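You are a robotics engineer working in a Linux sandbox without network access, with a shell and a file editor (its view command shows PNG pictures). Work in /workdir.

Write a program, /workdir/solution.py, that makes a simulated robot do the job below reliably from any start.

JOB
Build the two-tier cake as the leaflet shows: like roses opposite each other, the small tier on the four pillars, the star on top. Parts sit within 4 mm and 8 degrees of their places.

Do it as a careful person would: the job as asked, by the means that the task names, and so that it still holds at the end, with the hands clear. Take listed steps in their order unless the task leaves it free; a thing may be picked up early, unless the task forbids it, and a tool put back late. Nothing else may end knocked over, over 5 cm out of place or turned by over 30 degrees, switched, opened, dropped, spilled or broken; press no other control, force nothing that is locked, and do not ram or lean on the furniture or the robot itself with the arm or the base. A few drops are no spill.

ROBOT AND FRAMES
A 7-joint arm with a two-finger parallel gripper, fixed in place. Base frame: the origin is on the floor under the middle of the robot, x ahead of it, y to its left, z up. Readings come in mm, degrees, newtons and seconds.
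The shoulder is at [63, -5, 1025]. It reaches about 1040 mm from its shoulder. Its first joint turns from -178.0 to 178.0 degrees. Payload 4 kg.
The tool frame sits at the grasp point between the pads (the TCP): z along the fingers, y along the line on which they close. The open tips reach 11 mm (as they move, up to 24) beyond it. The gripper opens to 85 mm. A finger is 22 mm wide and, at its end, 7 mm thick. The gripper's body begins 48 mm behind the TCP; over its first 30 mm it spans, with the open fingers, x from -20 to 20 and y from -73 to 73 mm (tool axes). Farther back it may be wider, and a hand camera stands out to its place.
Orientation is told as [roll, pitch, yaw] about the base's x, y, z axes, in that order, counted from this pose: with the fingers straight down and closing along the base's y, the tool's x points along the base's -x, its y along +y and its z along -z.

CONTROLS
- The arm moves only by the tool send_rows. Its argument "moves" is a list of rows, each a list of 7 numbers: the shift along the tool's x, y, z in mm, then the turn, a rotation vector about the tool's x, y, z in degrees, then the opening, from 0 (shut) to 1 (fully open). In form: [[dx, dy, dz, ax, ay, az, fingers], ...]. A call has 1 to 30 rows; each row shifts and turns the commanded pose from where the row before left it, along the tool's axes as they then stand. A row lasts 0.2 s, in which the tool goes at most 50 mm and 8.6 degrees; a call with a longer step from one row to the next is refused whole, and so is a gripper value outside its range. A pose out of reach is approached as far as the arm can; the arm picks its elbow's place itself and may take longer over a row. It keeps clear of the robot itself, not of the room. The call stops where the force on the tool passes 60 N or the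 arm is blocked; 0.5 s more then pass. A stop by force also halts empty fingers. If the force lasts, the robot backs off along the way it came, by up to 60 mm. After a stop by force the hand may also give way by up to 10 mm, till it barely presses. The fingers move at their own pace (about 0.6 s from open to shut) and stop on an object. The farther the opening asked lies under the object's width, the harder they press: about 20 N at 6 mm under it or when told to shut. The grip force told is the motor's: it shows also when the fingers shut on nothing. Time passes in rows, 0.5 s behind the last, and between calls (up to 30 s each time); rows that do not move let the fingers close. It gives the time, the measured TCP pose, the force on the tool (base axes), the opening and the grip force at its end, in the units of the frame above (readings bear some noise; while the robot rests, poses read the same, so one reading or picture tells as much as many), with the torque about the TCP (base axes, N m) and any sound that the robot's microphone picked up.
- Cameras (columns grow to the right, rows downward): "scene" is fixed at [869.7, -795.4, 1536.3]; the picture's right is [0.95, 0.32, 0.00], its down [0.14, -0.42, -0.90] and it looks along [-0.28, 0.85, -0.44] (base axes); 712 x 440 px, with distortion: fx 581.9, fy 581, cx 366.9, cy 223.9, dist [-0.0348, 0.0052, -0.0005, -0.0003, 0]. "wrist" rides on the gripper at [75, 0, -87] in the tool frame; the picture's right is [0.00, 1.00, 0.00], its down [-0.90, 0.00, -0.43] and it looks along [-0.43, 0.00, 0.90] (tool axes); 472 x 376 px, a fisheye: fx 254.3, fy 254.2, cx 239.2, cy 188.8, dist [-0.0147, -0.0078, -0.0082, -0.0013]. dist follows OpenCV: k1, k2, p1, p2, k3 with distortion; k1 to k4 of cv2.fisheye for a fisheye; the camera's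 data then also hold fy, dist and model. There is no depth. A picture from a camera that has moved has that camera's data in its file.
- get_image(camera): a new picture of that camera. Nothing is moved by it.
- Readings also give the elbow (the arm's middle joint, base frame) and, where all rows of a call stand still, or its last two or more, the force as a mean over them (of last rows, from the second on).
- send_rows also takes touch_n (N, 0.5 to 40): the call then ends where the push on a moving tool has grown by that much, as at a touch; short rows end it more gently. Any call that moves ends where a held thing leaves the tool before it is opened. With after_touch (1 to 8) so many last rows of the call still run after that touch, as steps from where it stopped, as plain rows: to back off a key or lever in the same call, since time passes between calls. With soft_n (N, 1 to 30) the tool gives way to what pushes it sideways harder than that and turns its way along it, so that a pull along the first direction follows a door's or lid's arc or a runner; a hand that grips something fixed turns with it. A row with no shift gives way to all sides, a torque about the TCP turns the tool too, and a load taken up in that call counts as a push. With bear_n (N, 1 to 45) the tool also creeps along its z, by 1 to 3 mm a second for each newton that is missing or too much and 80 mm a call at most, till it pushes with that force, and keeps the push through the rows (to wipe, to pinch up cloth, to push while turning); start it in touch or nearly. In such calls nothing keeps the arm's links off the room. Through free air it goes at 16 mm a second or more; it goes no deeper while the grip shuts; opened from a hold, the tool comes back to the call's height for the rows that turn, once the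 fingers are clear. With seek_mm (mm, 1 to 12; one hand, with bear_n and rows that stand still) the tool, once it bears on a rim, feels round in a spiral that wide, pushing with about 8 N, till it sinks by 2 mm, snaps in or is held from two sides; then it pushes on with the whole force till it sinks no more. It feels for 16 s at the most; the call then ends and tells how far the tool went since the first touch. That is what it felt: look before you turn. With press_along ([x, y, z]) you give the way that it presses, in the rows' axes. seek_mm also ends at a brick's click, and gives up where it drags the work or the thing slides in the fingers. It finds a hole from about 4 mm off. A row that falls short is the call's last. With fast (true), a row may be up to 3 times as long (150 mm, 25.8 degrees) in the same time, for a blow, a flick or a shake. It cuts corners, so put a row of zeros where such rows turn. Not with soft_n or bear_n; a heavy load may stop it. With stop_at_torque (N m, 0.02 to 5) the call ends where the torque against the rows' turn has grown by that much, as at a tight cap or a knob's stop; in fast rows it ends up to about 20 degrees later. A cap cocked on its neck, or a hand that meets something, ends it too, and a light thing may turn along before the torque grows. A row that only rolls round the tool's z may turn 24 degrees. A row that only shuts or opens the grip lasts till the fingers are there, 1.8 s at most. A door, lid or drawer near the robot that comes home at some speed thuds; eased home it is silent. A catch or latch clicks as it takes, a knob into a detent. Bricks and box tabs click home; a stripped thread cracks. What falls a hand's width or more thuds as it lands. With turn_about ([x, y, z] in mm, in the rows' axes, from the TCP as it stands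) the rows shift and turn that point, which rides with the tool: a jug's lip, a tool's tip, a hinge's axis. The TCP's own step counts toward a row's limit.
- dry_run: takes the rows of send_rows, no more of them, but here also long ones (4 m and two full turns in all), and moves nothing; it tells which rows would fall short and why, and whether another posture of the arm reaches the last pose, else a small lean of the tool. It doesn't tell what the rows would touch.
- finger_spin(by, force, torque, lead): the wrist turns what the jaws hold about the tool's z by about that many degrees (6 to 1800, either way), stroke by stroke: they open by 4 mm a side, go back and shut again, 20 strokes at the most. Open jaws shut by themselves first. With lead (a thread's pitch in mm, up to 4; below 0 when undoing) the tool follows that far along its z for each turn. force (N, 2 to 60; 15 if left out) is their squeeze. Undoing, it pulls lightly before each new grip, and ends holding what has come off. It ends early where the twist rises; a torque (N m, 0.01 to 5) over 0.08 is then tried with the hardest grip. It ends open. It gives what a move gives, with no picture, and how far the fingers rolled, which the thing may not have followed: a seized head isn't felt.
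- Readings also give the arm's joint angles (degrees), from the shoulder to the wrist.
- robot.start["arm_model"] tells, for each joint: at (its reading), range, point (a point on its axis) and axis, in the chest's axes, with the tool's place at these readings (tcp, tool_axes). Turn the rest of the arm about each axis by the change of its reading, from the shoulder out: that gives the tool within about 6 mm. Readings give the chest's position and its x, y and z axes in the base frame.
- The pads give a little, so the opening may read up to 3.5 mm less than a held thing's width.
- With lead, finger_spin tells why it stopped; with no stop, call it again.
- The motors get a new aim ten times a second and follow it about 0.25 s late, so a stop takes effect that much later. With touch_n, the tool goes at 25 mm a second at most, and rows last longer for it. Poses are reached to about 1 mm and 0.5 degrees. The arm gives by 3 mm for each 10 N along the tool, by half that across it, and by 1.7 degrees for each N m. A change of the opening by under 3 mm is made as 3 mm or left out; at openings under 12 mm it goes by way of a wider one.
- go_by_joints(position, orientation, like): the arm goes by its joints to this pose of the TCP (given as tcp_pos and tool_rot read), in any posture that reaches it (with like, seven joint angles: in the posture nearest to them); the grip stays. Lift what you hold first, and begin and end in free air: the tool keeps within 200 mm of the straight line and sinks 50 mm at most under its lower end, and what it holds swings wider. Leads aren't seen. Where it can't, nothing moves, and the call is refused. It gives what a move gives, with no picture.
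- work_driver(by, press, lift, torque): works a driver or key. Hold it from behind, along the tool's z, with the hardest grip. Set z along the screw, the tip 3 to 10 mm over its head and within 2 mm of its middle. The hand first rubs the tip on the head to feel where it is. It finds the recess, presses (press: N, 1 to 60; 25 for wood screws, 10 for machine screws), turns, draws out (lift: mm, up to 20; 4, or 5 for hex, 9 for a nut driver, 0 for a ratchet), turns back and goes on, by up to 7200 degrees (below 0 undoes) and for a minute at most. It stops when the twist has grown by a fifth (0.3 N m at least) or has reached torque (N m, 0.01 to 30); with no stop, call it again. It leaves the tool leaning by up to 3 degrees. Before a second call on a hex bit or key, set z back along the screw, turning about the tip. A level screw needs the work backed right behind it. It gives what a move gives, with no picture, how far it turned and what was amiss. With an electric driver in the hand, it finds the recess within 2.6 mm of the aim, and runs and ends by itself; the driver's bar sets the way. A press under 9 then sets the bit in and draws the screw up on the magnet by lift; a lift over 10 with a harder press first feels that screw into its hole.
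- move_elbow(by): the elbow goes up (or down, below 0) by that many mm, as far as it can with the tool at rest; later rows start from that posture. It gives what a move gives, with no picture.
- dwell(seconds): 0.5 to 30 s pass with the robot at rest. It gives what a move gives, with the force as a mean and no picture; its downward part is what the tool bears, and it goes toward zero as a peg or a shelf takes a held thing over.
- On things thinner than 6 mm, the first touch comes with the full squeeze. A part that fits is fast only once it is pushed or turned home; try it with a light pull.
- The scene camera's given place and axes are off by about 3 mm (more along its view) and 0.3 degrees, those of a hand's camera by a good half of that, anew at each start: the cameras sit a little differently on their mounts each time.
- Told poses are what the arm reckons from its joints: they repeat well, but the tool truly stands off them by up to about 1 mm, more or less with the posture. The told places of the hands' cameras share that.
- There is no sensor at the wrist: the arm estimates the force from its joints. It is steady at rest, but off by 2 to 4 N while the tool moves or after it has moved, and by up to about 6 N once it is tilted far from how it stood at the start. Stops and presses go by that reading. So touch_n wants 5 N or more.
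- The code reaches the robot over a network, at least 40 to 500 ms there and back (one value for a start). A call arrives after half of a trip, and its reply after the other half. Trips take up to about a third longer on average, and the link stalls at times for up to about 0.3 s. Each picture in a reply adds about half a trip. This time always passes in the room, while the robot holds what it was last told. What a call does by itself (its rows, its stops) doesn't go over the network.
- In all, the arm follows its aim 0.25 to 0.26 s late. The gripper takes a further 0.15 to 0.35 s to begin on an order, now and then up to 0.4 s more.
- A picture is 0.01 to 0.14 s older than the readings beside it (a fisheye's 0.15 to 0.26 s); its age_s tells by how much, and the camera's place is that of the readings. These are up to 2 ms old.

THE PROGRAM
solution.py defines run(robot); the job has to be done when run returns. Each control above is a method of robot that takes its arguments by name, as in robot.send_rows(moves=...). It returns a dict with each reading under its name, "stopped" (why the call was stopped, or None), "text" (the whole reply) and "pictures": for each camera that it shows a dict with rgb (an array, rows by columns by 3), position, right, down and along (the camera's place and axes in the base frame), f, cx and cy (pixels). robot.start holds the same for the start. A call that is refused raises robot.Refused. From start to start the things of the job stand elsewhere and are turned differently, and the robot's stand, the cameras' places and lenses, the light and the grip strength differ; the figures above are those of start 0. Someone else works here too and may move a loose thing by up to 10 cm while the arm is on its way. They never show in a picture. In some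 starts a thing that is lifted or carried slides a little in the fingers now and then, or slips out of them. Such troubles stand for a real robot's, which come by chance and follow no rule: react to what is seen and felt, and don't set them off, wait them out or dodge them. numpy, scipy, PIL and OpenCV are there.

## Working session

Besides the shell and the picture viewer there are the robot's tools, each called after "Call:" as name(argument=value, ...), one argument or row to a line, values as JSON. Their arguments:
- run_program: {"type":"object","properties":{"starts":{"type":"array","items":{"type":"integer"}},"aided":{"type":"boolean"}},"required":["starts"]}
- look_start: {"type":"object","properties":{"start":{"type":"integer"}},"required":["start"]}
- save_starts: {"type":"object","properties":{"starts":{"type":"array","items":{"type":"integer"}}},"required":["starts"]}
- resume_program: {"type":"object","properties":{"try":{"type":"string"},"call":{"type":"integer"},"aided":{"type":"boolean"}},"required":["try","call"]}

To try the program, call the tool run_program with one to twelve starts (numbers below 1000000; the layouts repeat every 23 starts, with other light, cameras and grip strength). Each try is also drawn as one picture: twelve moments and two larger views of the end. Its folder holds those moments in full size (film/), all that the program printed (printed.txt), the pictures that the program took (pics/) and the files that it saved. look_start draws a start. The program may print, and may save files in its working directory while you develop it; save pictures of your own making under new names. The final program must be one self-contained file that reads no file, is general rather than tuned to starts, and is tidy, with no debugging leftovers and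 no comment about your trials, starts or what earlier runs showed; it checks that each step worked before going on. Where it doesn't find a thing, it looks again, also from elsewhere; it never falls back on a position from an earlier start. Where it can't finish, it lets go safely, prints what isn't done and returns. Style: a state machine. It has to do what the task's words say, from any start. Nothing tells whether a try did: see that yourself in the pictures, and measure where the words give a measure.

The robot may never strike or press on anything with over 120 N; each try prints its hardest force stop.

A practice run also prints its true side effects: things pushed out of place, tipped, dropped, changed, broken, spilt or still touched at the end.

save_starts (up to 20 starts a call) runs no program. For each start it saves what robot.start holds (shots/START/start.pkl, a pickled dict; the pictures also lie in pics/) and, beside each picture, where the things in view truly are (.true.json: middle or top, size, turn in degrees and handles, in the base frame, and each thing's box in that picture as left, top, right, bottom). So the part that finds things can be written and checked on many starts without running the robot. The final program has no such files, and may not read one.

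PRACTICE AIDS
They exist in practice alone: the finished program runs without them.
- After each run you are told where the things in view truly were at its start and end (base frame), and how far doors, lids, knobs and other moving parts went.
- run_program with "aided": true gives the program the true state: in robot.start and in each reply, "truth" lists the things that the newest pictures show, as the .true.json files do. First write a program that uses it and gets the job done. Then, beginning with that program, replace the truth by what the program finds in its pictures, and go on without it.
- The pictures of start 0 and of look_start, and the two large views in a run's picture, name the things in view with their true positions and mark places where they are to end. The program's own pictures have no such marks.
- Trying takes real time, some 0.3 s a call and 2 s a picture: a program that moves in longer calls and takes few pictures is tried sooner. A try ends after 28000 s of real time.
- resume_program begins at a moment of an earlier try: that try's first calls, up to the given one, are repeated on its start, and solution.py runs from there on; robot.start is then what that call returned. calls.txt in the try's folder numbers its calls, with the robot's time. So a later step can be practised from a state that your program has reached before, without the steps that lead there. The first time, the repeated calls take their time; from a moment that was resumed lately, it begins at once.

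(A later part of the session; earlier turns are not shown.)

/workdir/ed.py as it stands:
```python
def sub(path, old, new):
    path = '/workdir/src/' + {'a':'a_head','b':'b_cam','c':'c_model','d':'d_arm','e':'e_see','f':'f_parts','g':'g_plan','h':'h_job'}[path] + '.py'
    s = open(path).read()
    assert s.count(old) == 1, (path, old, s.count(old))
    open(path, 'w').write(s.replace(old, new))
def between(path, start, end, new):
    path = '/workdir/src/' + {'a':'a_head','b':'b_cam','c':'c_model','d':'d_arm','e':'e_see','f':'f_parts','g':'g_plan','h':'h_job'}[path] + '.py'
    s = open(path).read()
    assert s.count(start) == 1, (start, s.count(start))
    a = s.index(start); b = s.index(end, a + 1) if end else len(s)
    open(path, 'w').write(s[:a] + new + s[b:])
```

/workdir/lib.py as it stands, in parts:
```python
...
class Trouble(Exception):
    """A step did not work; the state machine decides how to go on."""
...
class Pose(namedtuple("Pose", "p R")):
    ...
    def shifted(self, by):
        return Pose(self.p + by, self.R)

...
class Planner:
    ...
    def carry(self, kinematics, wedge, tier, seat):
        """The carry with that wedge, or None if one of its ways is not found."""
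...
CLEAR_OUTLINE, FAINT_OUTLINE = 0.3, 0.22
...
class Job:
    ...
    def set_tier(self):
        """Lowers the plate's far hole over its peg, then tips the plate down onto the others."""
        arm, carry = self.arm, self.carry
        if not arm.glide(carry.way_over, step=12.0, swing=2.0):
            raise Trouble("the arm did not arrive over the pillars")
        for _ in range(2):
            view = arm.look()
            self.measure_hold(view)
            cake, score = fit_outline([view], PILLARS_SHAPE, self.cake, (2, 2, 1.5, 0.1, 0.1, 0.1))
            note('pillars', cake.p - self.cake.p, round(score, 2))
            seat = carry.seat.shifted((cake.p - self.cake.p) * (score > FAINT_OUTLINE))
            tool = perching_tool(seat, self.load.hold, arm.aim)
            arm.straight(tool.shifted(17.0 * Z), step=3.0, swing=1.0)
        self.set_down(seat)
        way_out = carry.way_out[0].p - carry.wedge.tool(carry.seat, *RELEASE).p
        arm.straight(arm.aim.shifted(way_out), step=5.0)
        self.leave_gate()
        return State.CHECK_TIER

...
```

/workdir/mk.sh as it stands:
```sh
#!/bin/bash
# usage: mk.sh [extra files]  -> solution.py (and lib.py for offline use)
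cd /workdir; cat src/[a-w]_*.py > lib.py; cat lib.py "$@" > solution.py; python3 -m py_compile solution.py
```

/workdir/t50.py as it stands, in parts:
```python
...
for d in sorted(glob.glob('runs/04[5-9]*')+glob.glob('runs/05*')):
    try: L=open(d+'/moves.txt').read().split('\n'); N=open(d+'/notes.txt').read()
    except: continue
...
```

```bash
cd /workdir && for f in runs/0[3-5]*/notes.txt; do grep -H -B1 -E "not where|has moved|left the|not in its|not in sight|does not|missed|can not" $f | grep -v "^--" | grep -E "notes.txt:" | sed 's/runs\///; s/\/notes.txt//' | cut -c1-120; done | awk '{k=$0; c[k]++; if(c[k]==1) o[n++]=k} END{for(i=0;i<n;i++) print c[o[i]], o[i]}' | tail -70; grep -h "pillars \[" runs/04[6-9]*/notes.txt runs/05*/notes.txt | awk '{print $NF}' | sort -n | head -8 | tr '\n' ' '; sed -n '/^def find_cake/,/^def calibrate/p' src/e_see.py
```

```text
1 035_start15:      front left pillar: the part does not come upright
1 035_start17:         call 74 stopped in row 22: the held thing left the tool; the commanded pose is [] [-2.0, 0.9, 0.5]
1 035_start17:      back pink rose: the arm did not arrive (stopped in row 22: the held thing left the tool; the commanded
1 035_start17:      right yellow rose: the part has moved
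1 035_start17:      right yellow rose: the part is not where it was
1 035_start3:      left yellow rose: the part's tip does not show
2 035_start3:      right yellow rose: the part is not where it was
1 035_start3:      right yellow rose: the part does not go into its hole
9 035_start3:      small tier: the arm can not take the posture for the small tier
1 035_start6:      front pink rose: the part is not where it was
1 035_start7:      back pink rose: the part does not go into its hole
9 035_start7:      star: the part's tip does not show
2 042_start0:      back pink rose: the part is not in its hole
1 042_start0:      left yellow rose: the part has moved
1 042_start0:      left yellow rose: the part is not where it was
2 042_start12:      front left pillar: the part has moved
1 042_start13:      left yellow rose: the part has moved
1 042_start13:      left yellow rose: the part is not where it was
1 042_start14:      left yellow rose: the part is not where it was
1 042_start16:      front left pillar: the part's tip does not show
1 042_start16:         call 314 stopped in row 7: the held thing left the tool; the commanded pose is  [] [1.9, 3.3, -5.0]
1 042_start21:      left yellow rose: the part can not be reached
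9 042_start21:      right yellow rose: the part can not be reached
1 042_start22:      back pink rose: the part is not where it was
1 042_start22:      left yellow rose: the part is not where it was
1 042_start22:      right yellow rose: the part is not where it was
1 042_start3:      back pink rose: the part is not where it was
2 042_start4:      back pink rose: the part is not where it was
1 042_start4:      front pink rose: the part has moved
1 042_start4:      front pink rose: the part is not where it was
1 043_start0:         call 80 stopped in row 1: the held thing left the tool; the commanded pose is  [] [-4.3, -1.9, -2.3]
1 043_start0:      small tier: the small tier does not hang in the fingers as it should
8 043_start0:      small tier: the small tier is not in sight
2 043_start13:      small tier: the small tier does not hang in the fingers as it should
1 043_start13:         call 143 stopped in row 24: the held thing left the tool; the commanded pose is [] [-2.3, 1.3, -3.0
7 043_start13:      small tier: the small tier is not in sight
1 043_start16:      small tier: the small tier does not hang in the fingers as it should
8 043_start16:      small tier: the small tier is not in sight
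1 045_start0:      front pink rose: the part is not where it was
1 045_start11:      left yellow rose: the part has moved
1 045_start11:      left yellow rose: the part is not where it was
1 045_start11:      front pink rose: the part is not where it was
2 045_start11:      front pink rose: the part has moved
1 045_start12:         call 269 stopped in row 7: the held thing left the tool; the commanded pose is  [] [-0.4, -0.2, -0.
1 045_start12:      front pink rose: the part has left the fingers
8 045_start12:      front pink rose: the part can not be reached
1 045_start8:      front pink rose: the part is not in its hole
6 045_start8:      front pink rose: the part is not where it was
2 045_start8:      front pink rose: the part has moved
11 046_start12:      star: the part can not be reached
1 046_start18:      front pink rose: the part has moved
1 046_start18:      front pink rose: the part is not where it was
1 046_start19:         call 399 stopped in row 3: the held thing left the tool; the commanded pose is  [] [1.9, -3.5, -2.8
1 046_start19:         call 410 stopped in row 9: the held thing left the tool; the commanded pose is  [] [3.8, -1.7, -1.5
1 046_start2:         call 401 stopped in row 9: the held thing left the tool; the commanded pose is  [] [-2.8, 1.1, 3.0]
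1 046_start20:         call 420 stopped in row 1: the held thing left the tool; the commanded pose is  [] [-3.1, 2.8, -1.2
11 046_start21:      star: the part can not be reached
1 051_start46:      back pink rose: the part has moved
1 051_start46:      back pink rose: the part is not where it was
1 051_start49:      front left pillar: the part does not come upright
1 051_start50:      left yellow rose: the part has moved
1 051_start50:      left yellow rose: the part is not where it was
1 051_start53:         call 429 stopped in row 1: the held thing left the tool; the commanded pose is  [] [0.1, 5.2, -0.7]
1 051_start60:      back pink rose: the part has moved
1 051_start60:      back pink rose: the part is not where it was
1 051_start60:      front left pillar: the part's tip does not show
1 051_start67:      left yellow rose: the part can not be reached
1 051_start67:         call 251 stopped in row 10: the held thing left the tool; the commanded pose is [] [-1.3, -0.2, 1.8
1 051_start67:      left yellow rose: the arm did not arrive (stopped in row 10: the held thing left the tool; the command
1 052_start67:      back pink rose: the hole is not where it was
0.31 0.33 0.34 0.34 0.34 0.34 0.35 0.35 def find_cake(view, height, yaw=0.0):
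    """The pose of the large tier's top, from at least four open holes."""
    best, most = None, 3
    for guess in match_pattern(CAKE_HOLES, dark_dots(view, height), 4, 5.0)[:12]:
        guess = nearest_quarter(guess, yaw)
        holes = cake_holes(view, guess, 5.0)
        if len(holes) > most and is_icing(view, guess.apply(ring(45.0))):
            pose, miss = fit_level(CAKE_HOLES[list(holes)], np.array(list(holes.values())))
            if miss < 4:
                best, most = pose, len(holes)
    return best


def is_icing(view, points):
    """Whether the points look plain and pale."""
    seen = view.sees(points)
    if seen.sum() < 6:
        return False
    rgb = view.sample(view.rgb, points[seen])
    pale = (rgb.min(-1) > 0.55 * rgb.max(-1)) & (rgb.mean(-1) > 0.6 * np.median(rgb.mean(-1)))
    return pale.mean() > 0.75 and np.median(rgb.mean(-1)) > np.median(view.rgb.mean(-1))


def calibrate(views, cake):
```

```bash
cd /workdir && python3 - <<'E'
from ed import *
sub('h','''            seat = carry.seat.shifted((cake.p - self.cake.p) * (score > FAINT_OUTLINE))
''','''            if score < FAINT_OUTLINE - 0.03 * self.troubles:
                raise Trouble("the pillars do not show under the small tier")
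            seat = carry.seat.shifted((cake.p - self.cake.p) * (score > FAINT_OUTLINE))
''')
E
./mk.sh dev/hooks.py dev/run.py; grep -n "call 314" -B6 -A4 runs/042_start16/notes.txt | cut -c1-140
```

```text
100-      seated [-0.1  0.1 -0. ]
101-front right pillar/check c279 v63-64 cpu0 t440.1 
102-small tier/choose c281 v64-64 cpu0 t440.1 
103-      Wedge(angle=np.float64(330.0), offset=-11, side=1) False -42
104-small tier/reach_tier c281 v64-67 cpu11 t476.1 
105-      side [ 1.5  0.5 -0.3] 0.55
106:         call 314 stopped in row 7: the held thing left the tool; the commanded pose is  [] [1.9, 3.3, -5.0]
107-      hold [217.2 482.3 934.8] 24.1 0.42 8.7 9.7
108-small tier/lift_tier c299 v67-69 cpu1 t496.9 hold [ 10.4 -31.9  79.3] ax [0.05, 0.91, 0.4] w 9.7
109-      hold [ 440.2  344.3 1031.4] 21.2 0.38 12.7 6.4
110-      pillars [ 1.5  0.1 -0.8] 0.39
```

Call:
run_program(
  starts=[47,48,51,54,55,56,57,59,62,63,64,65],
)

```text
start 47: the program ran to its end; ended at 850 s after 465 calls; force stops 0; side effects: none; picture: runs/053_start47/film.png
truly, at the start (base frame, mm): large cake tier middle [304.0, 404.0, 891.0], turned 135.0 degrees; small cake tier middle [115.0, 574.0, 921.0], turned -45.0 degrees; cake pillar middle [417.0, 271.0, 920.0], turned -45.0 degrees; pink sugar rose middle [639.0, 239.0, 863.0], turned 112.0 degrees; cake pillar middle [454.0, 235.0, 920.0], turned -45.0 degrees; pink sugar rose middle [558.0, 313.0, 863.0], turned 113.0 degrees; cake pillar middle [540.0, 151.0, 920.0], turned -45.0 degrees; yellow sugar rose middle [540.0, 220.0, 863.0], turned 34.0 degrees; cake pillar middle [576.0, 113.0, 920.0], turned -45.0 degrees; yellow sugar rose middle [529.0, 396.0, 859.0], turned 45.0 degrees; star topper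 middle [496.0, 191.0, 904.0], turned -45.0 degrees; fountain auger middle [592.0, 26.0, 928.0], turned -45.0 degrees; cake leaflet middle [533.0, 594.0, 983.0], turned -43.0 degrees; fountain column middle [656.0, 90.0, 930.0], turned -45.0 degrees
truly, at the end (base frame, mm): large cake tier middle [304.0, 404.0, 891.0], turned 135.0 degrees; small cake tier middle [305.0, 404.0, 1006.0], turned -44.0 degrees; cake pillar middle [304.0, 470.0, 927.0], turned -25.0 degrees; pink sugar rose middle [248.0, 349.0, 926.0], turned -103.0 degrees; cake pillar middle [370.0, 404.0, 927.0], turned -17.0 degrees; pink sugar rose middle [359.0, 459.0, 926.0], turned -69.0 degrees; cake pillar middle [237.0, 404.0, 927.0], turned 58.0 degrees; yellow sugar rose middle [360.0, 349.0, 926.0], turned 94.0 degrees; cake pillar middle [304.0, 338.0, 927.0], turned -79.0 degrees; yellow sugar rose middle [248.0, 459.0, 926.0], turned 140.0 degrees; star topper middle [306.0, 404.0, 1034.0], turned -44.0 degrees; cake leaflet middle [533.0, 594.0, 983.0], turned -43.0 degrees
back pink rose: the part has moved
back pink rose: the part is not where it was
   call 220 stopped in row 13: the force on the tool changed by as much as was ask [] [-0.9, 0.1, 0.6]
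   call 359 stopped in row 9: the force on the tool changed by as much as was aske [] [-1.3, -1.3, 2.0]
The cake is built.

start 48: the program ran to its end; ended at 966 s after 510 calls; force stops 0; side effects: none; picture: runs/053_start48/film.png
truly, at the start (base frame, mm): large cake tier middle [391.0, 418.0, 891.0], turned -50.0 degrees; small cake tier middle [185.0, 574.0, 921.0], turned -45.0 degrees; cake pillar middle [488.0, 272.0, 920.0], turned -45.0 degrees; pink sugar rose middle [634.0, 316.0, 863.0], turned -101.0 degrees; cake pillar middle [525.0, 235.0, 920.0], turned -45.0 degrees; pink sugar rose middle [759.0, 244.0, 863.0], turned -104.0 degrees; cake pillar middle [611.0, 151.0, 920.0], turned -45.0 degrees; yellow sugar rose middle [564.0, 66.0, 863.0], turned 29.0 degrees; cake pillar middle [646.0, 113.0, 920.0], turned -45.0 degrees; yellow sugar rose middle [587.0, 361.0, 859.0], turned -36.0 degrees; star topper middle [567.0, 191.0, 904.0], turned -45.0 degrees; fountain auger middle [663.0, 26.0, 928.0], turned -45.0 degrees; fountain column middle [726.0, 90.0, 930.0], turned -45.0 degrees; fountain basin middle [810.0, -36.0, 868.0], turned -45.0 degrees
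truly, at the end (base frame, mm): large cake tier middle [391.0, 418.0, 891.0], turned -50.0 degrees; small cake tier middle [392.0, 417.0, 1006.0], turned -50.0 degrees; pink sugar rose middle [451.0, 468.0, 926.0], turned -175.0 degrees; cake pillar middle [457.0, 412.0, 927.0], turned -22.0 degrees; pink sugar rose middle [333.0, 367.0, 926.0], turned -101.0 degrees; cake pillar middle [326.0, 422.0, 927.0], turned 50.0 degrees; yellow sugar rose middle [441.0, 358.0, 926.0], turned 70.0 degrees; cake pillar middle [386.0, 352.0, 927.0], turned -77.0 degrees; star topper middle [394.0, 417.0, 1034.0], turned -50.0 degrees
   call 207 stopped in row 1: the held thing left the tool; the commanded pose is  [] [-2.4, 0.4, 0.6]
right yellow rose: the fingers shut to 13.4 mm
right yellow rose: the part is not where it was
The cake is built.

start 51: the program ran to its end; ended at 1943 s after 967 calls; force stops 0; side effects: none; picture: runs/053_start51/film.png
truly, at the start (base frame, mm): large cake tier middle [317.0, 351.0, 891.0], turned -39.0 degrees; small cake tier middle [115.0, 503.0, 921.0], turned -45.0 degrees; cake pillar middle [417.0, 201.0, 920.0], turned -45.0 degrees; pink sugar rose middle [659.0, 127.0, 863.0], turned -160.0 degrees; cake pillar middle [454.0, 164.0, 920.0], turned -45.0 degrees; pink sugar rose middle [457.0, 232.0, 863.0], turned 83.0 degrees; cake pillar middle [540.0, 80.0, 920.0], turned -45.0 degrees; yellow sugar rose middle [382.0, 88.0, 863.0], turned -177.0 degrees; cake pillar middle [576.0, 42.0, 920.0], turned -45.0 degrees; yellow sugar rose middle [656.0, 230.0, 859.0], turned 173.0 degrees; star topper middle [496.0, 120.0, 904.0], turned -45.0 degrees; fountain auger middle [592.0, -45.0, 928.0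], turned -45.0 degrees; fountain column middle [655.0, 19.0, 930.0], turned -45.0 degrees
truly, at the end (base frame, mm): large cake tier middle [317.0, 351.0, 891.0], turned -39.0 degrees; small cake tier middle [154.0, 517.0, 921.0], turned -50.0 degrees; cake pillar middle [311.0, 417.0, 927.0], turned -16.0 degrees; pink sugar rose middle [268.0, 291.0, 926.0], turned -126.0 degrees; cake pillar middle [383.0, 357.0, 927.0], turned -18.0 degrees; pink sugar rose middle [367.0, 411.0, 926.0], turned -115.0 degrees; cake pillar middle [251.0, 345.0, 927.0], turned 66.0 degrees; yellow sugar rose middle [258.0, 401.0, 926.0], turned -144.0 degrees; cake pillar middle [324.0, 285.0, 927.0], turned -68.0 degrees; yellow sugar rose middle [378.0, 302.0, 926.0], turned -134.0 degrees; star topper middle [496.0, 120.0, 904.0], turned -45.0 degrees; cake leaflet middle [530.0, 537.0, 983.0], turned -38.0 degrees
 [-3.2, -1.6, -1.4]
   call 817 stopped in row 2: the force on the tool changed by as much as was aske [] [-2.6, -2.4, -0.2]
   call 818 stopped in row 1: the force on the tool changed by as much as was aske [] [-2.0, -2.2, -1.0]
   call 819 stopped in row 1: the force on the tool changed by as much as was aske [] [-0.6, -0.7, -1.5]
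   call 820 stopped in row 1: the force on the tool changed by as much as was aske [] [-2.2, -1.5, -0.9]
small tier: the fingers met something
   call 860 stopped in row 4: the force on the tool changed by as much as was aske [] [-1.8, -2.8, -0.6]
   call 861 stopped in row 3: the force on the tool changed by as much as was aske [] [-1.1, -1.2, -4.3]
   call 862 stopped in row 2: the force on the tool changed by as much as was aske [] [-3.3, -2.1, -0.6]
   call 863 stopped in row 1: the force on the tool changed by as much as was aske [] [-1.5, -3.3, -0.8]
   call 864 stopped in row 1: the force on the tool changed by as much as was aske [] [-3.6, -5.0, -0.6]
   call 865 stopped in row 1: the force on the tool changed by as much as was aske [] [-1.2, -2.6, 0.0]
small tier: the fingers met something
   call 905 stopped in row 4: the force on the tool changed by as much as was aske [] [-2.3, -2.3, -0.4]
   call 906 stopped in row 3: the force on the tool changed by as much as was aske [] [0.3, -1.5, -2.7]
   call 907 stopped in row 2: the force on the tool changed by as much as was aske [] [2.7, 1.7, -6.2]
   call 908 stopped in row 2: the force on the tool changed by as much as was aske [] [0.0, -1.7, -4.0]
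   call 909 stopped in row 2: the force on the tool changed by as much as was aske [] [1.7, 1.7, -8.4]
   call 910 stopped in row 1: the force on the tool changed by as much as was aske [] [0.7, 1.0, -9.4]
small tier: the fingers met something
   call 950 stopped in row 3: the force on the tool changed by as much as was aske [] [-1.3, -0.5, -0.2]
   call 951 stopped in row 3: the force on the tool changed by as much as was aske [] [-0.8, -1.3, -1.3]
   call 952 stopped in row 2: the force on the tool changed by as much as was aske [] [-1.3, -1.6, -2.7]
   call 953 stopped in row 1: the force on the tool changed by as much as was aske [] [-1.7, -1.3, -1.9]
   call 954 stopped in row 1: the force on the tool changed by as much as was aske [] [-1.3, -2.3, -0.7]
   call 955 stopped in row 1: the force on the tool changed by as much as was aske [] [-1.7, -2.1, -0.7]
small tier: the fingers met something
Not done: small tier, star

start 54: the program ran to its end; ended at 871 s after 510 calls; force stops 0; side effects: tc upper broken; picture: runs/053_start54/film.png
truly, at the start (base frame, mm): large cake tier middle [412.0, 223.0, 891.0], turned -134.0 degrees; small cake tier middle [221.0, 397.0, 921.0], turned -45.0 degrees; cake pillar middle [523.0, 95.0, 920.0], turned -45.0 degrees; pink sugar rose middle [496.0, 37.0, 880.0], turned -45.0 degrees; cake pillar middle [560.0, 58.0, 920.0], turned -45.0 degrees; pink sugar rose middle [654.0, -142.0, 864.0], turned -90.0 degrees; cake pillar middle [646.0, -26.0, 920.0], turned -45.0 degrees; yellow sugar rose middle [589.0, 140.0, 863.0], turned 81.0 degrees; cake pillar middle [682.0, -64.0, 920.0], turned -45.0 degrees; yellow sugar rose middle [687.0, 92.0, 863.0], turned 43.0 degrees; star topper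 middle [602.0, 14.0, 904.0], turned -45.0 degrees; fountain auger middle [699.0, -151.0, 928.0], turned -45.0 degrees
truly, at the end (base frame, mm): large cake tier middle [412.0, 223.0, 891.0], turned -134.0 degrees; small cake tier middle [413.0, 222.0, 1003.0], turned -44.0 degrees; cake pillar middle [478.0, 224.0, 927.0], turned -19.0 degrees; pink sugar rose middle [357.0, 168.0, 926.0], turned 21.0 degrees; cake pillar middle [345.0, 222.0, 927.0], turned 65.0 degrees; cake pillar middle [412.0, 157.0, 927.0], turned -78.0 degrees; yellow sugar rose middle [467.0, 168.0, 926.0], turned -156.0 degrees; star topper middle [414.0, 222.0, 1033.0], turned -44.0 degrees; cake leaflet middle [678.0, 398.0, 983.0], turned -49.0 degrees
   call 233  ['the forearm leant on something, up to 19 N'] [-2.5, 1.0, -2.2]
   call 234  ['the forearm leant on something, up to 5 N'] [-1.6, 1.5, -1.1]
   call 236  ['the forearm leant on something, up to 24 N'] [-1.0, 2.0, -1.4]
   call 237  ['the forearm leant on something, up to 18 N'] [-1.8, 2.3, -0.3]
   call 238  ['the forearm leant on something, up to 14 N'] [-1.4, 0.9, -0.4]
   call 239  ['the forearm leant on something, up to 13 N'] [-1.1, 1.6, -3.0]
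small tier: the small tier has moved
   call 501 stopped in row 17: the force on the tool changed by as much as was ask [] [-0.5, 0.2, 1.2]
   call 502 stopped in row 2: the force on the tool changed by as much as was aske [] [0.2, -0.2, 2.1]
   call 503 stopped in row 1: the force on the tool changed by as much as was aske [] [-0.6, 0.8, -0.4]
The cake is built.

start 55: the program ran to its end; ended at 776 s after 462 calls; force stops 0; side effects: none; picture: runs/053_start55/film.png
truly, at the start (base frame, mm): large cake tier middle [376.0, 343.0, 891.0], turned -51.0 degrees; small cake tier middle [150.0, 468.0, 921.0], turned -45.0 degrees; cake pillar middle [453.0, 165.0, 920.0], turned -45.0 degrees; pink sugar rose middle [532.0, -60.0, 863.0], turned -69.0 degrees; cake pillar middle [489.0, 129.0, 920.0], turned -45.0 degrees; pink sugar rose middle [612.0, 263.0, 863.0], turned -56.0 degrees; cake pillar middle [576.0, 45.0, 920.0], turned -45.0 degrees; yellow sugar rose middle [531.0, 212.0, 863.0], turned 54.0 degrees; cake pillar middle [611.0, 7.0, 920.0], turned -45.0 degrees; yellow sugar rose middle [685.0, 76.0, 859.0], turned -4.0 degrees; star topper middle [532.0, 84.0, 904.0], turned -45.0 degrees; fountain auger middle [627.0, -80.0, 928.0], turned -45.0 degrees; fountain column middle [691.0, -16.0, 930.0], turned -45.0 degrees; fountain basin middle [774.0, -142.0, 868.0], turned -45.0 degrees
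truly, at the end (base frame, mm): large cake tier middle [376.0, 343.0, 891.0], turned -51.0 degrees; small cake tier middle [377.0, 344.0, 1006.0], turned -51.0 degrees; cake pillar middle [383.0, 409.0, 927.0], turned -15.0 degrees; pink sugar rose middle [315.0, 294.0, 926.0], turned -148.0 degrees; cake pillar middle [442.0, 337.0, 927.0], turned -20.0 degrees; cake pillar middle [311.0, 350.0, 927.0], turned 57.0 degrees; yellow sugar rose middle [327.0, 404.0, 926.0], turned -154.0 degrees; cake pillar middle [369.0, 277.0, 927.0], turned -84.0 degrees; yellow sugar rose middle [425.0, 283.0, 926.0], turned -51.0 degrees; star topper middle [378.0, 343.0, 1034.0], turned -51.0 degrees; cake leaflet middle [575.0, 508.0, 983.0], turned -43.0 degrees
   call 94 stopped in row 11: the force on the tool changed by as much as was ask [] [4.5, -2.7, 4.1]
   call 215 stopped in row 10: the force on the tool changed by as much as was ask [] [1.7, 0.3, 3.7]
   call 216 stopped in row 5: the force on the tool changed by as much as was aske [] [1.0, -2.5, 1.8]
   call 217 stopped in row 6: the force on the tool changed by as much as was aske [] [2.0, -2.4, -0.2]
The cake is built.

start 56: the program ran to its end; ended at 848 s after 612 calls; force stops 0; side effects: none; picture: runs/053_start56/film.png
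truly, at the start (base frame, mm): large cake tier middle [343.0, 456.0, 891.0], turned -44.0 degrees; small cake tier middle [115.0, 574.0, 921.0], turned -45.0 degrees; cake pillar middle [417.0, 271.0, 920.0], turned -45.0 degrees; pink sugar rose middle [531.0, 368.0, 863.0], turned -31.0 degrees; cake pillar middle [454.0, 235.0, 920.0], turned -45.0 degrees; pink sugar rose middle [504.0, 256.0, 863.0], turned 99.0 degrees; cake pillar middle [540.0, 151.0, 920.0], turned -45.0 degrees; yellow sugar rose middle [658.0, 231.0, 863.0], turned 135.0 degrees; cake pillar middle [576.0, 113.0, 920.0], turned -45.0 degrees; yellow sugar rose middle [547.0, 7.0, 863.0], turned -34.0 degrees; star topper middle [496.0, 191.0, 904.0], turned -45.0 degrees; fountain auger middle [592.0, 26.0, 928.0], turned -45.0 degrees; fountain column middle [656.0, 90.0, 930.0], turned -45.0 degrees; cake leaflet middle [558.0, 591.0, 983.0], turned -46.0 degrees
truly, at the end (base frame, mm): large cake tier middle [343.0, 456.0, 891.0], turned -44.0 degrees; small cake tier middle [343.0, 456.0, 1006.0], turned -44.0 degrees; cake pillar middle [342.0, 522.0, 927.0], turned -18.0 degrees; cake pillar middle [409.0, 458.0, 927.0], turned -14.0 degrees; pink sugar rose middle [290.0, 400.0, 926.0], turned -148.0 degrees; cake pillar middle [277.0, 455.0, 927.0], turned 54.0 degrees; yellow sugar rose middle [288.0, 510.0, 926.0], turned -132.0 degrees; cake pillar middle [344.0, 390.0, 927.0], turned -76.0 degrees; star topper middle [343.0, 455.0, 1034.0], turned -44.0 degrees; cake leaflet middle [558.0, 591.0, 983.0], turned -46.0 degrees
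back pink rose: the part has moved
back pink rose: the part is not where it was
right yellow rose: no such part is in sight
right yellow rose: no such part is in sight
The cake is built.

start 57: the program ran to its end; ended at 750 s after 450 calls; force stops 0; side effects: none; picture: runs/053_start57/film.png
truly, at the start (base frame, mm): large cake tier middle [285.0, 339.0, 891.0], turned -43.0 degrees; small cake tier middle [79.0, 468.0, 921.0], turned -45.0 degrees; cake pillar middle [382.0, 165.0, 920.0], turned -45.0 degrees; pink sugar rose middle [508.0, -72.0, 874.0], turned -15.0 degrees; cake pillar middle [419.0, 129.0, 920.0], turned -45.0 degrees; pink sugar rose middle [457.0, 255.0, 863.0], turned 60.0 degrees; cake pillar middle [505.0, 45.0, 920.0], turned -45.0 degrees; yellow sugar rose middle [440.0, 23.0, 880.0], turned -45.0 degrees; cake pillar middle [540.0, 7.0, 920.0], turned -45.0 degrees; yellow sugar rose middle [531.0, 180.0, 863.0], turned -3.0 degrees; star topper middle [461.0, 84.0, 904.0], turned -45.0 degrees; cake leaflet middle [474.0, 525.0, 983.0], turned -38.0 degrees; fountain column middle [620.0, -16.0, 930.0], turned -45.0 degrees; fountain auger middle [556.0, -80.0, 928.0], turned -45.0 degrees
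truly, at the end (base frame, mm): large cake tier middle [285.0, 339.0, 891.0], turned -43.0 degrees; small cake tier middle [286.0, 340.0, 1006.0], turned -43.0 degrees; cake pillar middle [283.0, 405.0, 927.0], turned -20.0 degrees; pink sugar rose middle [232.0, 282.0, 926.0], turned -97.0 degrees; cake pillar middle [351.0, 341.0, 927.0], turned -12.0 degrees; pink sugar rose middle [338.0, 395.0, 926.0], turned -122.0 degrees; cake pillar middle [219.0, 336.0, 927.0], turned 53.0 degrees; yellow sugar rose middle [343.0, 285.0, 926.0], turned -6.0 degrees; cake pillar middle [287.0, 273.0, 927.0], turned -76.0 degrees; star topper middle [286.0, 338.0, 1034.0], turned -44.0 degrees; cake leaflet middle [474.0, 525.0, 983.0], turned -38.0 degrees
The cake is built.

start 59: the program ran to its end; ended at 714 s after 448 calls; force stops 0; side effects: none; picture: runs/053_start59/film.png
truly, at the start (base frame, mm): large cake tier middle [383.0, 329.0, 891.0], turned 142.0 degrees; small cake tier middle [185.0, 503.0, 921.0], turned -45.0 degrees; cake pillar middle [488.0, 201.0, 920.0], turned -45.0 degrees; pink sugar rose middle [634.0, 249.0, 863.0], turned 108.0 degrees; cake pillar middle [525.0, 164.0, 920.0], turned -45.0 degrees; pink sugar rose middle [549.0, 205.0, 863.0], turned -109.0 degrees; cake pillar middle [611.0, 80.0, 920.0], turned -45.0 degrees; yellow sugar rose middle [459.0, 85.0, 863.0], turned -146.0 degrees; cake pillar middle [646.0, 42.0, 920.0], turned -45.0 degrees; yellow sugar rose middle [588.0, 16.0, 880.0], turned -45.0 degrees; star topper middle [567.0, 120.0, 904.0], turned -45.0 degrees; fountain auger middle [663.0, -45.0, 928.0], turned -45.0 degrees; fountain column middle [726.0, 19.0, 930.0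], turned -45.0 degrees
truly, at the end (base frame, mm): large cake tier middle [383.0, 329.0, 891.0], turned 142.0 degrees; small cake tier middle [383.0, 331.0, 1006.0], turned -38.0 degrees; cake pillar middle [375.0, 395.0, 927.0], turned -17.0 degrees; pink sugar rose middle [335.0, 268.0, 926.0], turned -164.0 degrees; cake pillar middle [448.0, 337.0, 927.0], turned -23.0 degrees; cake pillar middle [317.0, 321.0, 927.0], turned 68.0 degrees; yellow sugar rose middle [322.0, 377.0, 926.0], turned -95.0 degrees; cake pillar middle [390.0, 263.0, 927.0], turned -56.0 degrees; star topper middle [383.0, 332.0, 1034.0], turned -38.0 degrees; cake leaflet middle [627.0, 512.0, 983.0], turned -44.0 degrees
   call 99 stopped in row 12: the force on the tool changed by as much as was ask [] [1.5, -1.8, 1.5]
   call 100 stopped in row 4: the force on the tool changed by as much as was aske [] [1.1, -3.0, 1.8]
   call 101 stopped in row 3: the force on the tool changed by as much as was aske [] [0.6, -3.2, 2.2]
   call 102 stopped in row 3: the force on the tool changed by as much as was aske [] [0.7, -2.8, 1.7]
   call 103 stopped in row 2: the force on the tool changed by as much as was aske [] [0.1, -1.2, 0.9]
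   call 104 stopped in row 5: the force on the tool changed by as much as was aske [] [-1.6, -0.6, 0.9]
   call 164 stopped in row 17: the force on the tool changed by as much as was ask [] [1.1, -1.1, 0.8]
   call 165 stopped in row 4: the force on the tool changed by as much as was aske [] [1.9, -1.1, 0.8]
   call 166 stopped in row 4: the force on the tool changed by as much as was aske [] [3.0, 0.7, -0.6]
   call 167 stopped in row 2: the force on the tool changed by as much as was aske [] [2.5, 0.7, 1.4]
The cake is built.

start 62: the program ran to its end; ended at 776 s after 444 calls; force stops 0; side effects: none; picture: runs/053_start62/film.png
truly, at the start (base frame, mm): large cake tier middle [447.0, 333.0, 891.0], turned -42.0 degrees; small cake tier middle [221.0, 468.0, 921.0], turned -45.0 degrees; cake pillar middle [523.0, 165.0, 920.0], turned -45.0 degrees; pink sugar rose middle [569.0, -29.0, 863.0], turned -85.0 degrees; cake pillar middle [560.0, 129.0, 920.0], turned -45.0 degrees; pink sugar rose middle [812.0, 109.0, 863.0], turned -3.0 degrees; cake pillar middle [646.0, 45.0, 920.0], turned -45.0 degrees; yellow sugar rose middle [611.0, 134.0, 863.0], turned 33.0 degrees; cake pillar middle [682.0, 7.0, 920.0], turned -45.0 degrees; yellow sugar rose middle [663.0, 198.0, 859.0], turned -119.0 degrees; star topper middle [602.0, 85.0, 904.0], turned -45.0 degrees; fountain auger middle [698.0, -80.0, 928.0], turned -45.0 degrees; fountain column middle [762.0, -16.0, 930.0], turned -45.0 degrees
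truly, at the end (base frame, mm): large cake tier middle [447.0, 333.0, 891.0], turned -42.0 degrees; small cake tier middle [447.0, 332.0, 1006.0], turned -41.0 degrees; cake pillar middle [444.0, 398.0, 927.0], turned -14.0 degrees; pink sugar rose middle [499.0, 391.0, 926.0], turned 173.0 degrees; cake pillar middle [513.0, 335.0, 927.0], turned -21.0 degrees; pink sugar rose middle [395.0, 275.0, 926.0], turned 165.0 degrees; cake pillar middle [381.0, 330.0, 927.0], turned 55.0 degrees; cake pillar middle [450.0, 267.0, 927.0], turned -69.0 degrees; yellow sugar rose middle [389.0, 386.0, 926.0], turned -161.0 degrees; star topper middle [448.0, 332.0, 1034.0], turned -42.0 degrees; cake leaflet middle [606.0, 564.0, 983.0], turned -46.0 degrees
The cake is built.

start 63: the program ran to its end; ended at 1029 s after 527 calls; force stops 0; side effects: none; picture: runs/053_start63/film.png
truly, at the start (base frame, mm): large cake tier middle [381.0, 440.0, 891.0], turned -50.0 degrees; small cake tier middle [185.0, 574.0, 921.0], turned -45.0 degrees; cake pillar middle [488.0, 271.0, 920.0], turned -45.0 degrees; pink sugar rose middle [504.0, 316.0, 863.0], turned 44.0 degrees; cake pillar middle [525.0, 235.0, 920.0], turned -45.0 degrees; pink sugar rose middle [670.0, 179.0, 863.0], turned 149.0 degrees; cake pillar middle [611.0, 151.0, 920.0], turned -45.0 degrees; yellow sugar rose middle [677.0, 363.0, 863.0], turned 171.0 degrees; cake pillar middle [646.0, 113.0, 920.0], turned -45.0 degrees; yellow sugar rose middle [606.0, 254.0, 859.0], turned 87.0 degrees; star topper middle [567.0, 190.0, 904.0], turned -45.0 degrees; fountain auger middle [663.0, 26.0, 928.0], turned -45.0 degrees
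truly, at the end (base frame, mm): large cake tier middle [381.0, 440.0, 891.0], turned -50.0 degrees; small cake tier middle [382.0, 440.0, 1006.0], turned -49.0 degrees; cake pillar middle [387.0, 506.0, 927.0], turned -8.0 degrees; pink sugar rose middle [441.0, 491.0, 926.0], turned 180.0 degrees; cake pillar middle [447.0, 434.0, 927.0], turned -22.0 degrees; pink sugar rose middle [321.0, 390.0, 926.0], turned -154.0 degrees; cake pillar middle [315.0, 446.0, 927.0], turned 47.0 degrees; yellow sugar rose middle [431.0, 380.0, 926.0], turned -175.0 degrees; cake pillar middle [376.0, 375.0, 927.0], turned -87.0 degrees; star topper middle [383.0, 440.0, 1034.0], turned -50.0 degrees
   call 186 stopped in row 13: the force on the tool changed by as much as was ask [] [1.7, -1.6, 0.0]
   call 187 stopped in row 3: the force on the tool changed by as much as was aske [] [-0.8, -0.4, 1.5]
The cake is built.

start 64: the program ran to its end; ended at 712 s after 449 calls; force stops 0; side effects: none; picture: runs/053_start64/film.png
truly, at the start (base frame, mm): large cake tier middle [426.0, 338.0, 891.0], turned -44.0 degrees; small cake tier middle [221.0, 468.0, 921.0], turned -45.0 degrees; cake pillar middle [523.0, 165.0, 920.0], turned -45.0 degrees; pink sugar rose middle [704.0, 184.0, 863.0], turned 124.0 degrees; cake pillar middle [560.0, 129.0, 920.0], turned -45.0 degrees; pink sugar rose middle [617.0, 208.0, 863.0], turned 0.0 degrees; cake pillar middle [646.0, 45.0, 920.0], turned -45.0 degrees; yellow sugar rose middle [757.0, 133.0, 863.0], turned 112.0 degrees; cake pillar middle [682.0, 7.0, 920.0], turned -45.0 degrees; yellow sugar rose middle [683.0, 84.0, 859.0], turned 174.0 degrees; star topper middle [602.0, 84.0, 904.0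], turned -45.0 degrees
truly, at the end (base frame, mm): large cake tier middle [426.0, 338.0, 891.0], turned -44.0 degrees; small cake tier middle [427.0, 339.0, 1006.0], turned -43.0 degrees; cake pillar middle [424.0, 404.0, 927.0], turned -9.0 degrees; pink sugar rose middle [372.0, 282.0, 926.0], turned -139.0 degrees; cake pillar middle [492.0, 339.0, 927.0], turned -26.0 degrees; cake pillar middle [359.0, 336.0, 927.0], turned 78.0 degrees; cake pillar middle [427.0, 272.0, 927.0], turned -76.0 degrees; yellow sugar rose middle [369.0, 392.0, 926.0], turned 100.0 degrees; star topper middle [428.0, 339.0, 1034.0], turned -44.0 degrees; cake leaflet middle [690.0, 426.0, 983.0], turned -48.0 degrees
The cake is built.

start 65: the program ran to its end; ended at 912 s after 533 calls; force stops 0; side effects: none; picture: runs/053_start65/film.png
truly, at the start (base frame, mm): large cake tier middle [316.0, 309.0, 891.0], turned 138.0 degrees; small cake tier middle [115.0, 433.0, 921.0], turned -45.0 degrees; cake pillar middle [417.0, 130.0, 920.0], turned -45.0 degrees; pink sugar rose middle [450.0, 186.0, 863.0], turned -139.0 degrees; cake pillar middle [454.0, 93.0, 920.0], turned -45.0 degrees; pink sugar rose middle [552.0, 90.0, 863.0], turned -65.0 degrees; cake pillar middle [540.0, 9.0, 920.0], turned -45.0 degrees; yellow sugar rose middle [678.0, 89.0, 863.0], turned -175.0 degrees; cake pillar middle [576.0, -28.0, 920.0], turned -45.0 degrees; yellow sugar rose middle [498.0, 249.0, 859.0], turned 96.0 degrees; star topper middle [496.0, 49.0, 904.0], turned -45.0 degrees; cake leaflet middle [577.0, 415.0, 983.0], turned -47.0 degrees; fountain column middle [655.0, -52.0, 930.0], turned -45.0 degrees; fountain auger middle [592.0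, -115.0, 928.0], turned -45.0 degrees
truly, at the end (base frame, mm): large cake tier middle [316.0, 309.0, 891.0], turned 138.0 degrees; small cake tier middle [317.0, 309.0, 1006.0], turned -43.0 degrees; cake pillar middle [312.0, 376.0, 927.0], turned -6.0 degrees; pink sugar rose middle [368.0, 367.0, 926.0], turned -131.0 degrees; cake pillar middle [382.0, 313.0, 927.0], turned -14.0 degrees; pink sugar rose middle [264.0, 250.0, 926.0], turned -111.0 degrees; cake pillar middle [250.0, 306.0, 927.0], turned 67.0 degrees; yellow sugar rose middle [374.0, 257.0, 926.0], turned -134.0 degrees; cake pillar middle [319.0, 244.0, 927.0], turned -71.0 degrees; star topper middle [318.0, 309.0, 1034.0], turned -42.0 degrees; cake leaflet middle [577.0, 415.0, 983.0], turned -47.0 degrees
   call 99 stopped in row 12: the force on the tool changed by as much as was ask [] [0.0, -0.8, -4.1]
   call 408 stopped in row 3: the held thing left the tool; the commanded pose is  [] [-1.7, -1.7, -4.2]
small tier: the fingers press the plate with 5.9 N
The cake is built.
```

```bash
cd /workdir; grep -n "small tier/choose" -m1 -A48 runs/053_start51/notes.txt | cut -c1-150 | grep -v "call [0-9]* stopped"; echo; grep "small tier/choose" -m1 -A36 runs/053_start54/notes.txt | cut -c1-170; grep -B7 -A8 "call 233" runs/053_start54/notes.txt | cut -c1-150
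```

```text
105:small tier/choose c342 v66-66 cpu0 t496.8 
106-      Wedge(angle=np.float64(222.0), offset=-36, side=1) True -39
107-small tier/reach_tier c342 v66-69 cpu15 t560.5 
108-      side [ 0.4  0.2 -0.7] 0.56
109-      closed 13.0 9.2 5.5
110-      closed 14.5 9.7 6.5
111-      closed 16.0 9.9 6.2
112-small tier/lift_tier c369 v69-70 cpu1 t587.6 hold [ 35.6 -13.   71. ] ax [0.08, 0.98, 0.15] w 12.8
113-      small tier: the fingers press the plate with 6.2 N
114-small tier/recover c390 v70-70 cpu3 t638.2 
115-small tier/choose c410 v70-70 cpu0 t638.2 
116-      Wedge(angle=np.float64(225.0), offset=-27, side=1) True -39
117-small tier/reach_tier c410 v70-73 cpu16 t700.6 
118-      side [-0.3 -0.  -0.6] 0.56
119-      closed 13.0 8.8 5.1
120-      closed 14.5 9.2 6.1
121-      closed 16.0 9.2 6.2
122-small tier/lift_tier c437 v73-74 cpu1 t727.4 hold [ 26.7 -14.   74.5] ax [0.06, 0.98, 0.18] w 13.6
123-      small tier: the fingers press the plate with 6.2 N
124-small tier/recover c458 v74-74 cpu2 t777.6 
125-small tier/choose c478 v74-74 cpu0 t777.6 
126-      Wedge(angle=np.float64(225.0), offset=-27, side=1) True -39
127-small tier/reach_tier c478 v74-77 cpu14 t838.7 
128-      side [ 0.2 -0.2 -0.9] 0.55
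129-      closed 13.0 7.9 1.1
130-      closed 14.5 7.9 3.7
131-      closed 16.0 7.9 0.4
132-small tier/lift_tier c505 v77-78 cpu1 t876.3 hold [ 26.7 -14.   74.5] ax [0.06, 0.98, 0.18] w 13.2
133-      small tier: the fingers press the plate with 0.4 N
134-small tier/recover c526 v78-78 cpu2 t926.0 
135-small tier/choose c546 v78-78 cpu0 t926.0 
136-      Wedge(angle=np.float64(225.0), offset=-27, side=1) True -39
137-small tier/reach_tier c546 v78-81 cpu9 t981.9 
138-      side [ 0.2 -0.2 -0.9] 0.55
146-      closed 13.0 14.7 20.8
148-      closed 14.5 12.1 12.0
149-      settled 15.2 19.6
151-      closed 16.0 11.2 9.8
153-      settled 11.2 8.4

small tier/choose c390 v71-71 cpu0 t638.3 
      Wedge(angle=np.float64(339.0), offset=53, side=1) False -45
small tier/reach_tier c390 v71-74 cpu16 t684.6 
      side [-0.4  2.7 -0.4] 0.45
small tier/lift_tier c411 v74-75 cpu1 t686.0 
      small tier: the small tier has moved
small tier/recover c413 v75-75 cpu3 t702.9 
small tier/choose c417 v75-75 cpu0 t702.9 
      Wedge(angle=np.float64(339.0), offset=53, side=1) False -45
small tier/reach_tier c417 v75-78 cpu15 t748.4 
      side [-1.   1.7 -0.2] 0.44
      closed 13.0 3.2 10.7
      settled 3.6 11.5
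      hold [225.1 405.  961.3] 4.7 0.49 11.1 3.6
small tier/lift_tier c438 v78-80 cpu1 t774.8 hold [-52.2  -6.5  58. ] ax [-0.08, 1.0, 0.03] w 3.6
      hold [ 415.7  226.6 1043.8] 2.8 0.53 11.3 3.6
      pillars [-1.8 -0.5  1.3] 0.42
      hold [ 413.2  224.4 1025.8] 2.2 0.56 11.0 3.6
      pillars [-1.7  0.1  1.1] 0.43
small tier/set_tier c456 v80-82 cpu4 t816.4 
      seat [ 0.3 -0.3  0.5] 0.8 0.52
small tier/check_tier c473 v82-85 cpu2 t831.7 
star/choose c486 v85-85 cpu0 t831.7 
star/find c486 v85-85 cpu0 t834.4 [ 0.  0. 77.] tilt 0
      cost 0.2 6.0 17.0
      there 0.64 None
star/pick c487 v85-86 cpu0 t849.0 hold [ 0.  0. 16.] ax [0.0, 0.0, 1.0] w 6.0
      tilt 0.9 hole [ 1.2 -1.9  0. ]
         call 501 stopped in row 17: the force on the tool changed by as much as was ask [] [-0.5, 0.2, 1.2]
         call 502 stopped in row 2: the force on the tool changed by as much as was aske [] [0.2, -0.2, 2.1]
         call 503 stopped in row 1: the force on the tool changed by as much as was aske [] [-0.6, 0.8, -0.4]
      depth 27.3
star/insert c496 v86-87 cpu1 t863.8 
      score 0.68
      seated [ 1.2  0.3 -2.9]
star/check c505 v87-88 cpu0 t867.1 
/choose c508 v88-88 cpu0 t867.1 
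right yellow rose/find c190 v37-40 cpu1 t307.5 [ 21.2 113.   13.3] tilt 89
      cost 1.0 26.0 37.0
right yellow rose/pick c203 v40-41 cpu6 t326.9 hold [ 0.  0. 16.] ax [-1.0, 0.0, 0.0] w 25.6
right yellow rose/lay c212 v41-41 cpu1 t339.3 
right yellow rose/choose c217 v41-41 cpu0 t339.3 
right yellow rose/find c217 v41-44 cpu1 t355.8 [ 5.  93.1 13.3] tilt 89
      cost 2.5 26.0 37.0
         call 233  ['the forearm leant on something, up to 19 N'] [-2.5, 1.0, -2.2]
         call 234  ['the forearm leant on something, up to 5 N'] [-1.6, 1.5, -1.1]
         call 236  ['the forearm leant on something, up to 24 N'] [-1.0, 2.0, -1.4]
         call 237  ['the forearm leant on something, up to 18 N'] [-1.8, 2.3, -0.3]
         call 238  ['the forearm leant on something, up to 14 N'] [-1.4, 0.9, -0.4]
         call 239  ['the forearm leant on something, up to 13 N'] [-1.1, 1.6, -3.0]
right yellow rose/pick c230 v44-45 cpu1 t371.6 hold [-3.  0. 19.] ax [0.47, 0.0, 0.88] w 25.6
      tilt 1.0 hole [-0.8 -0.9  0. ]
      depth 20.2
```

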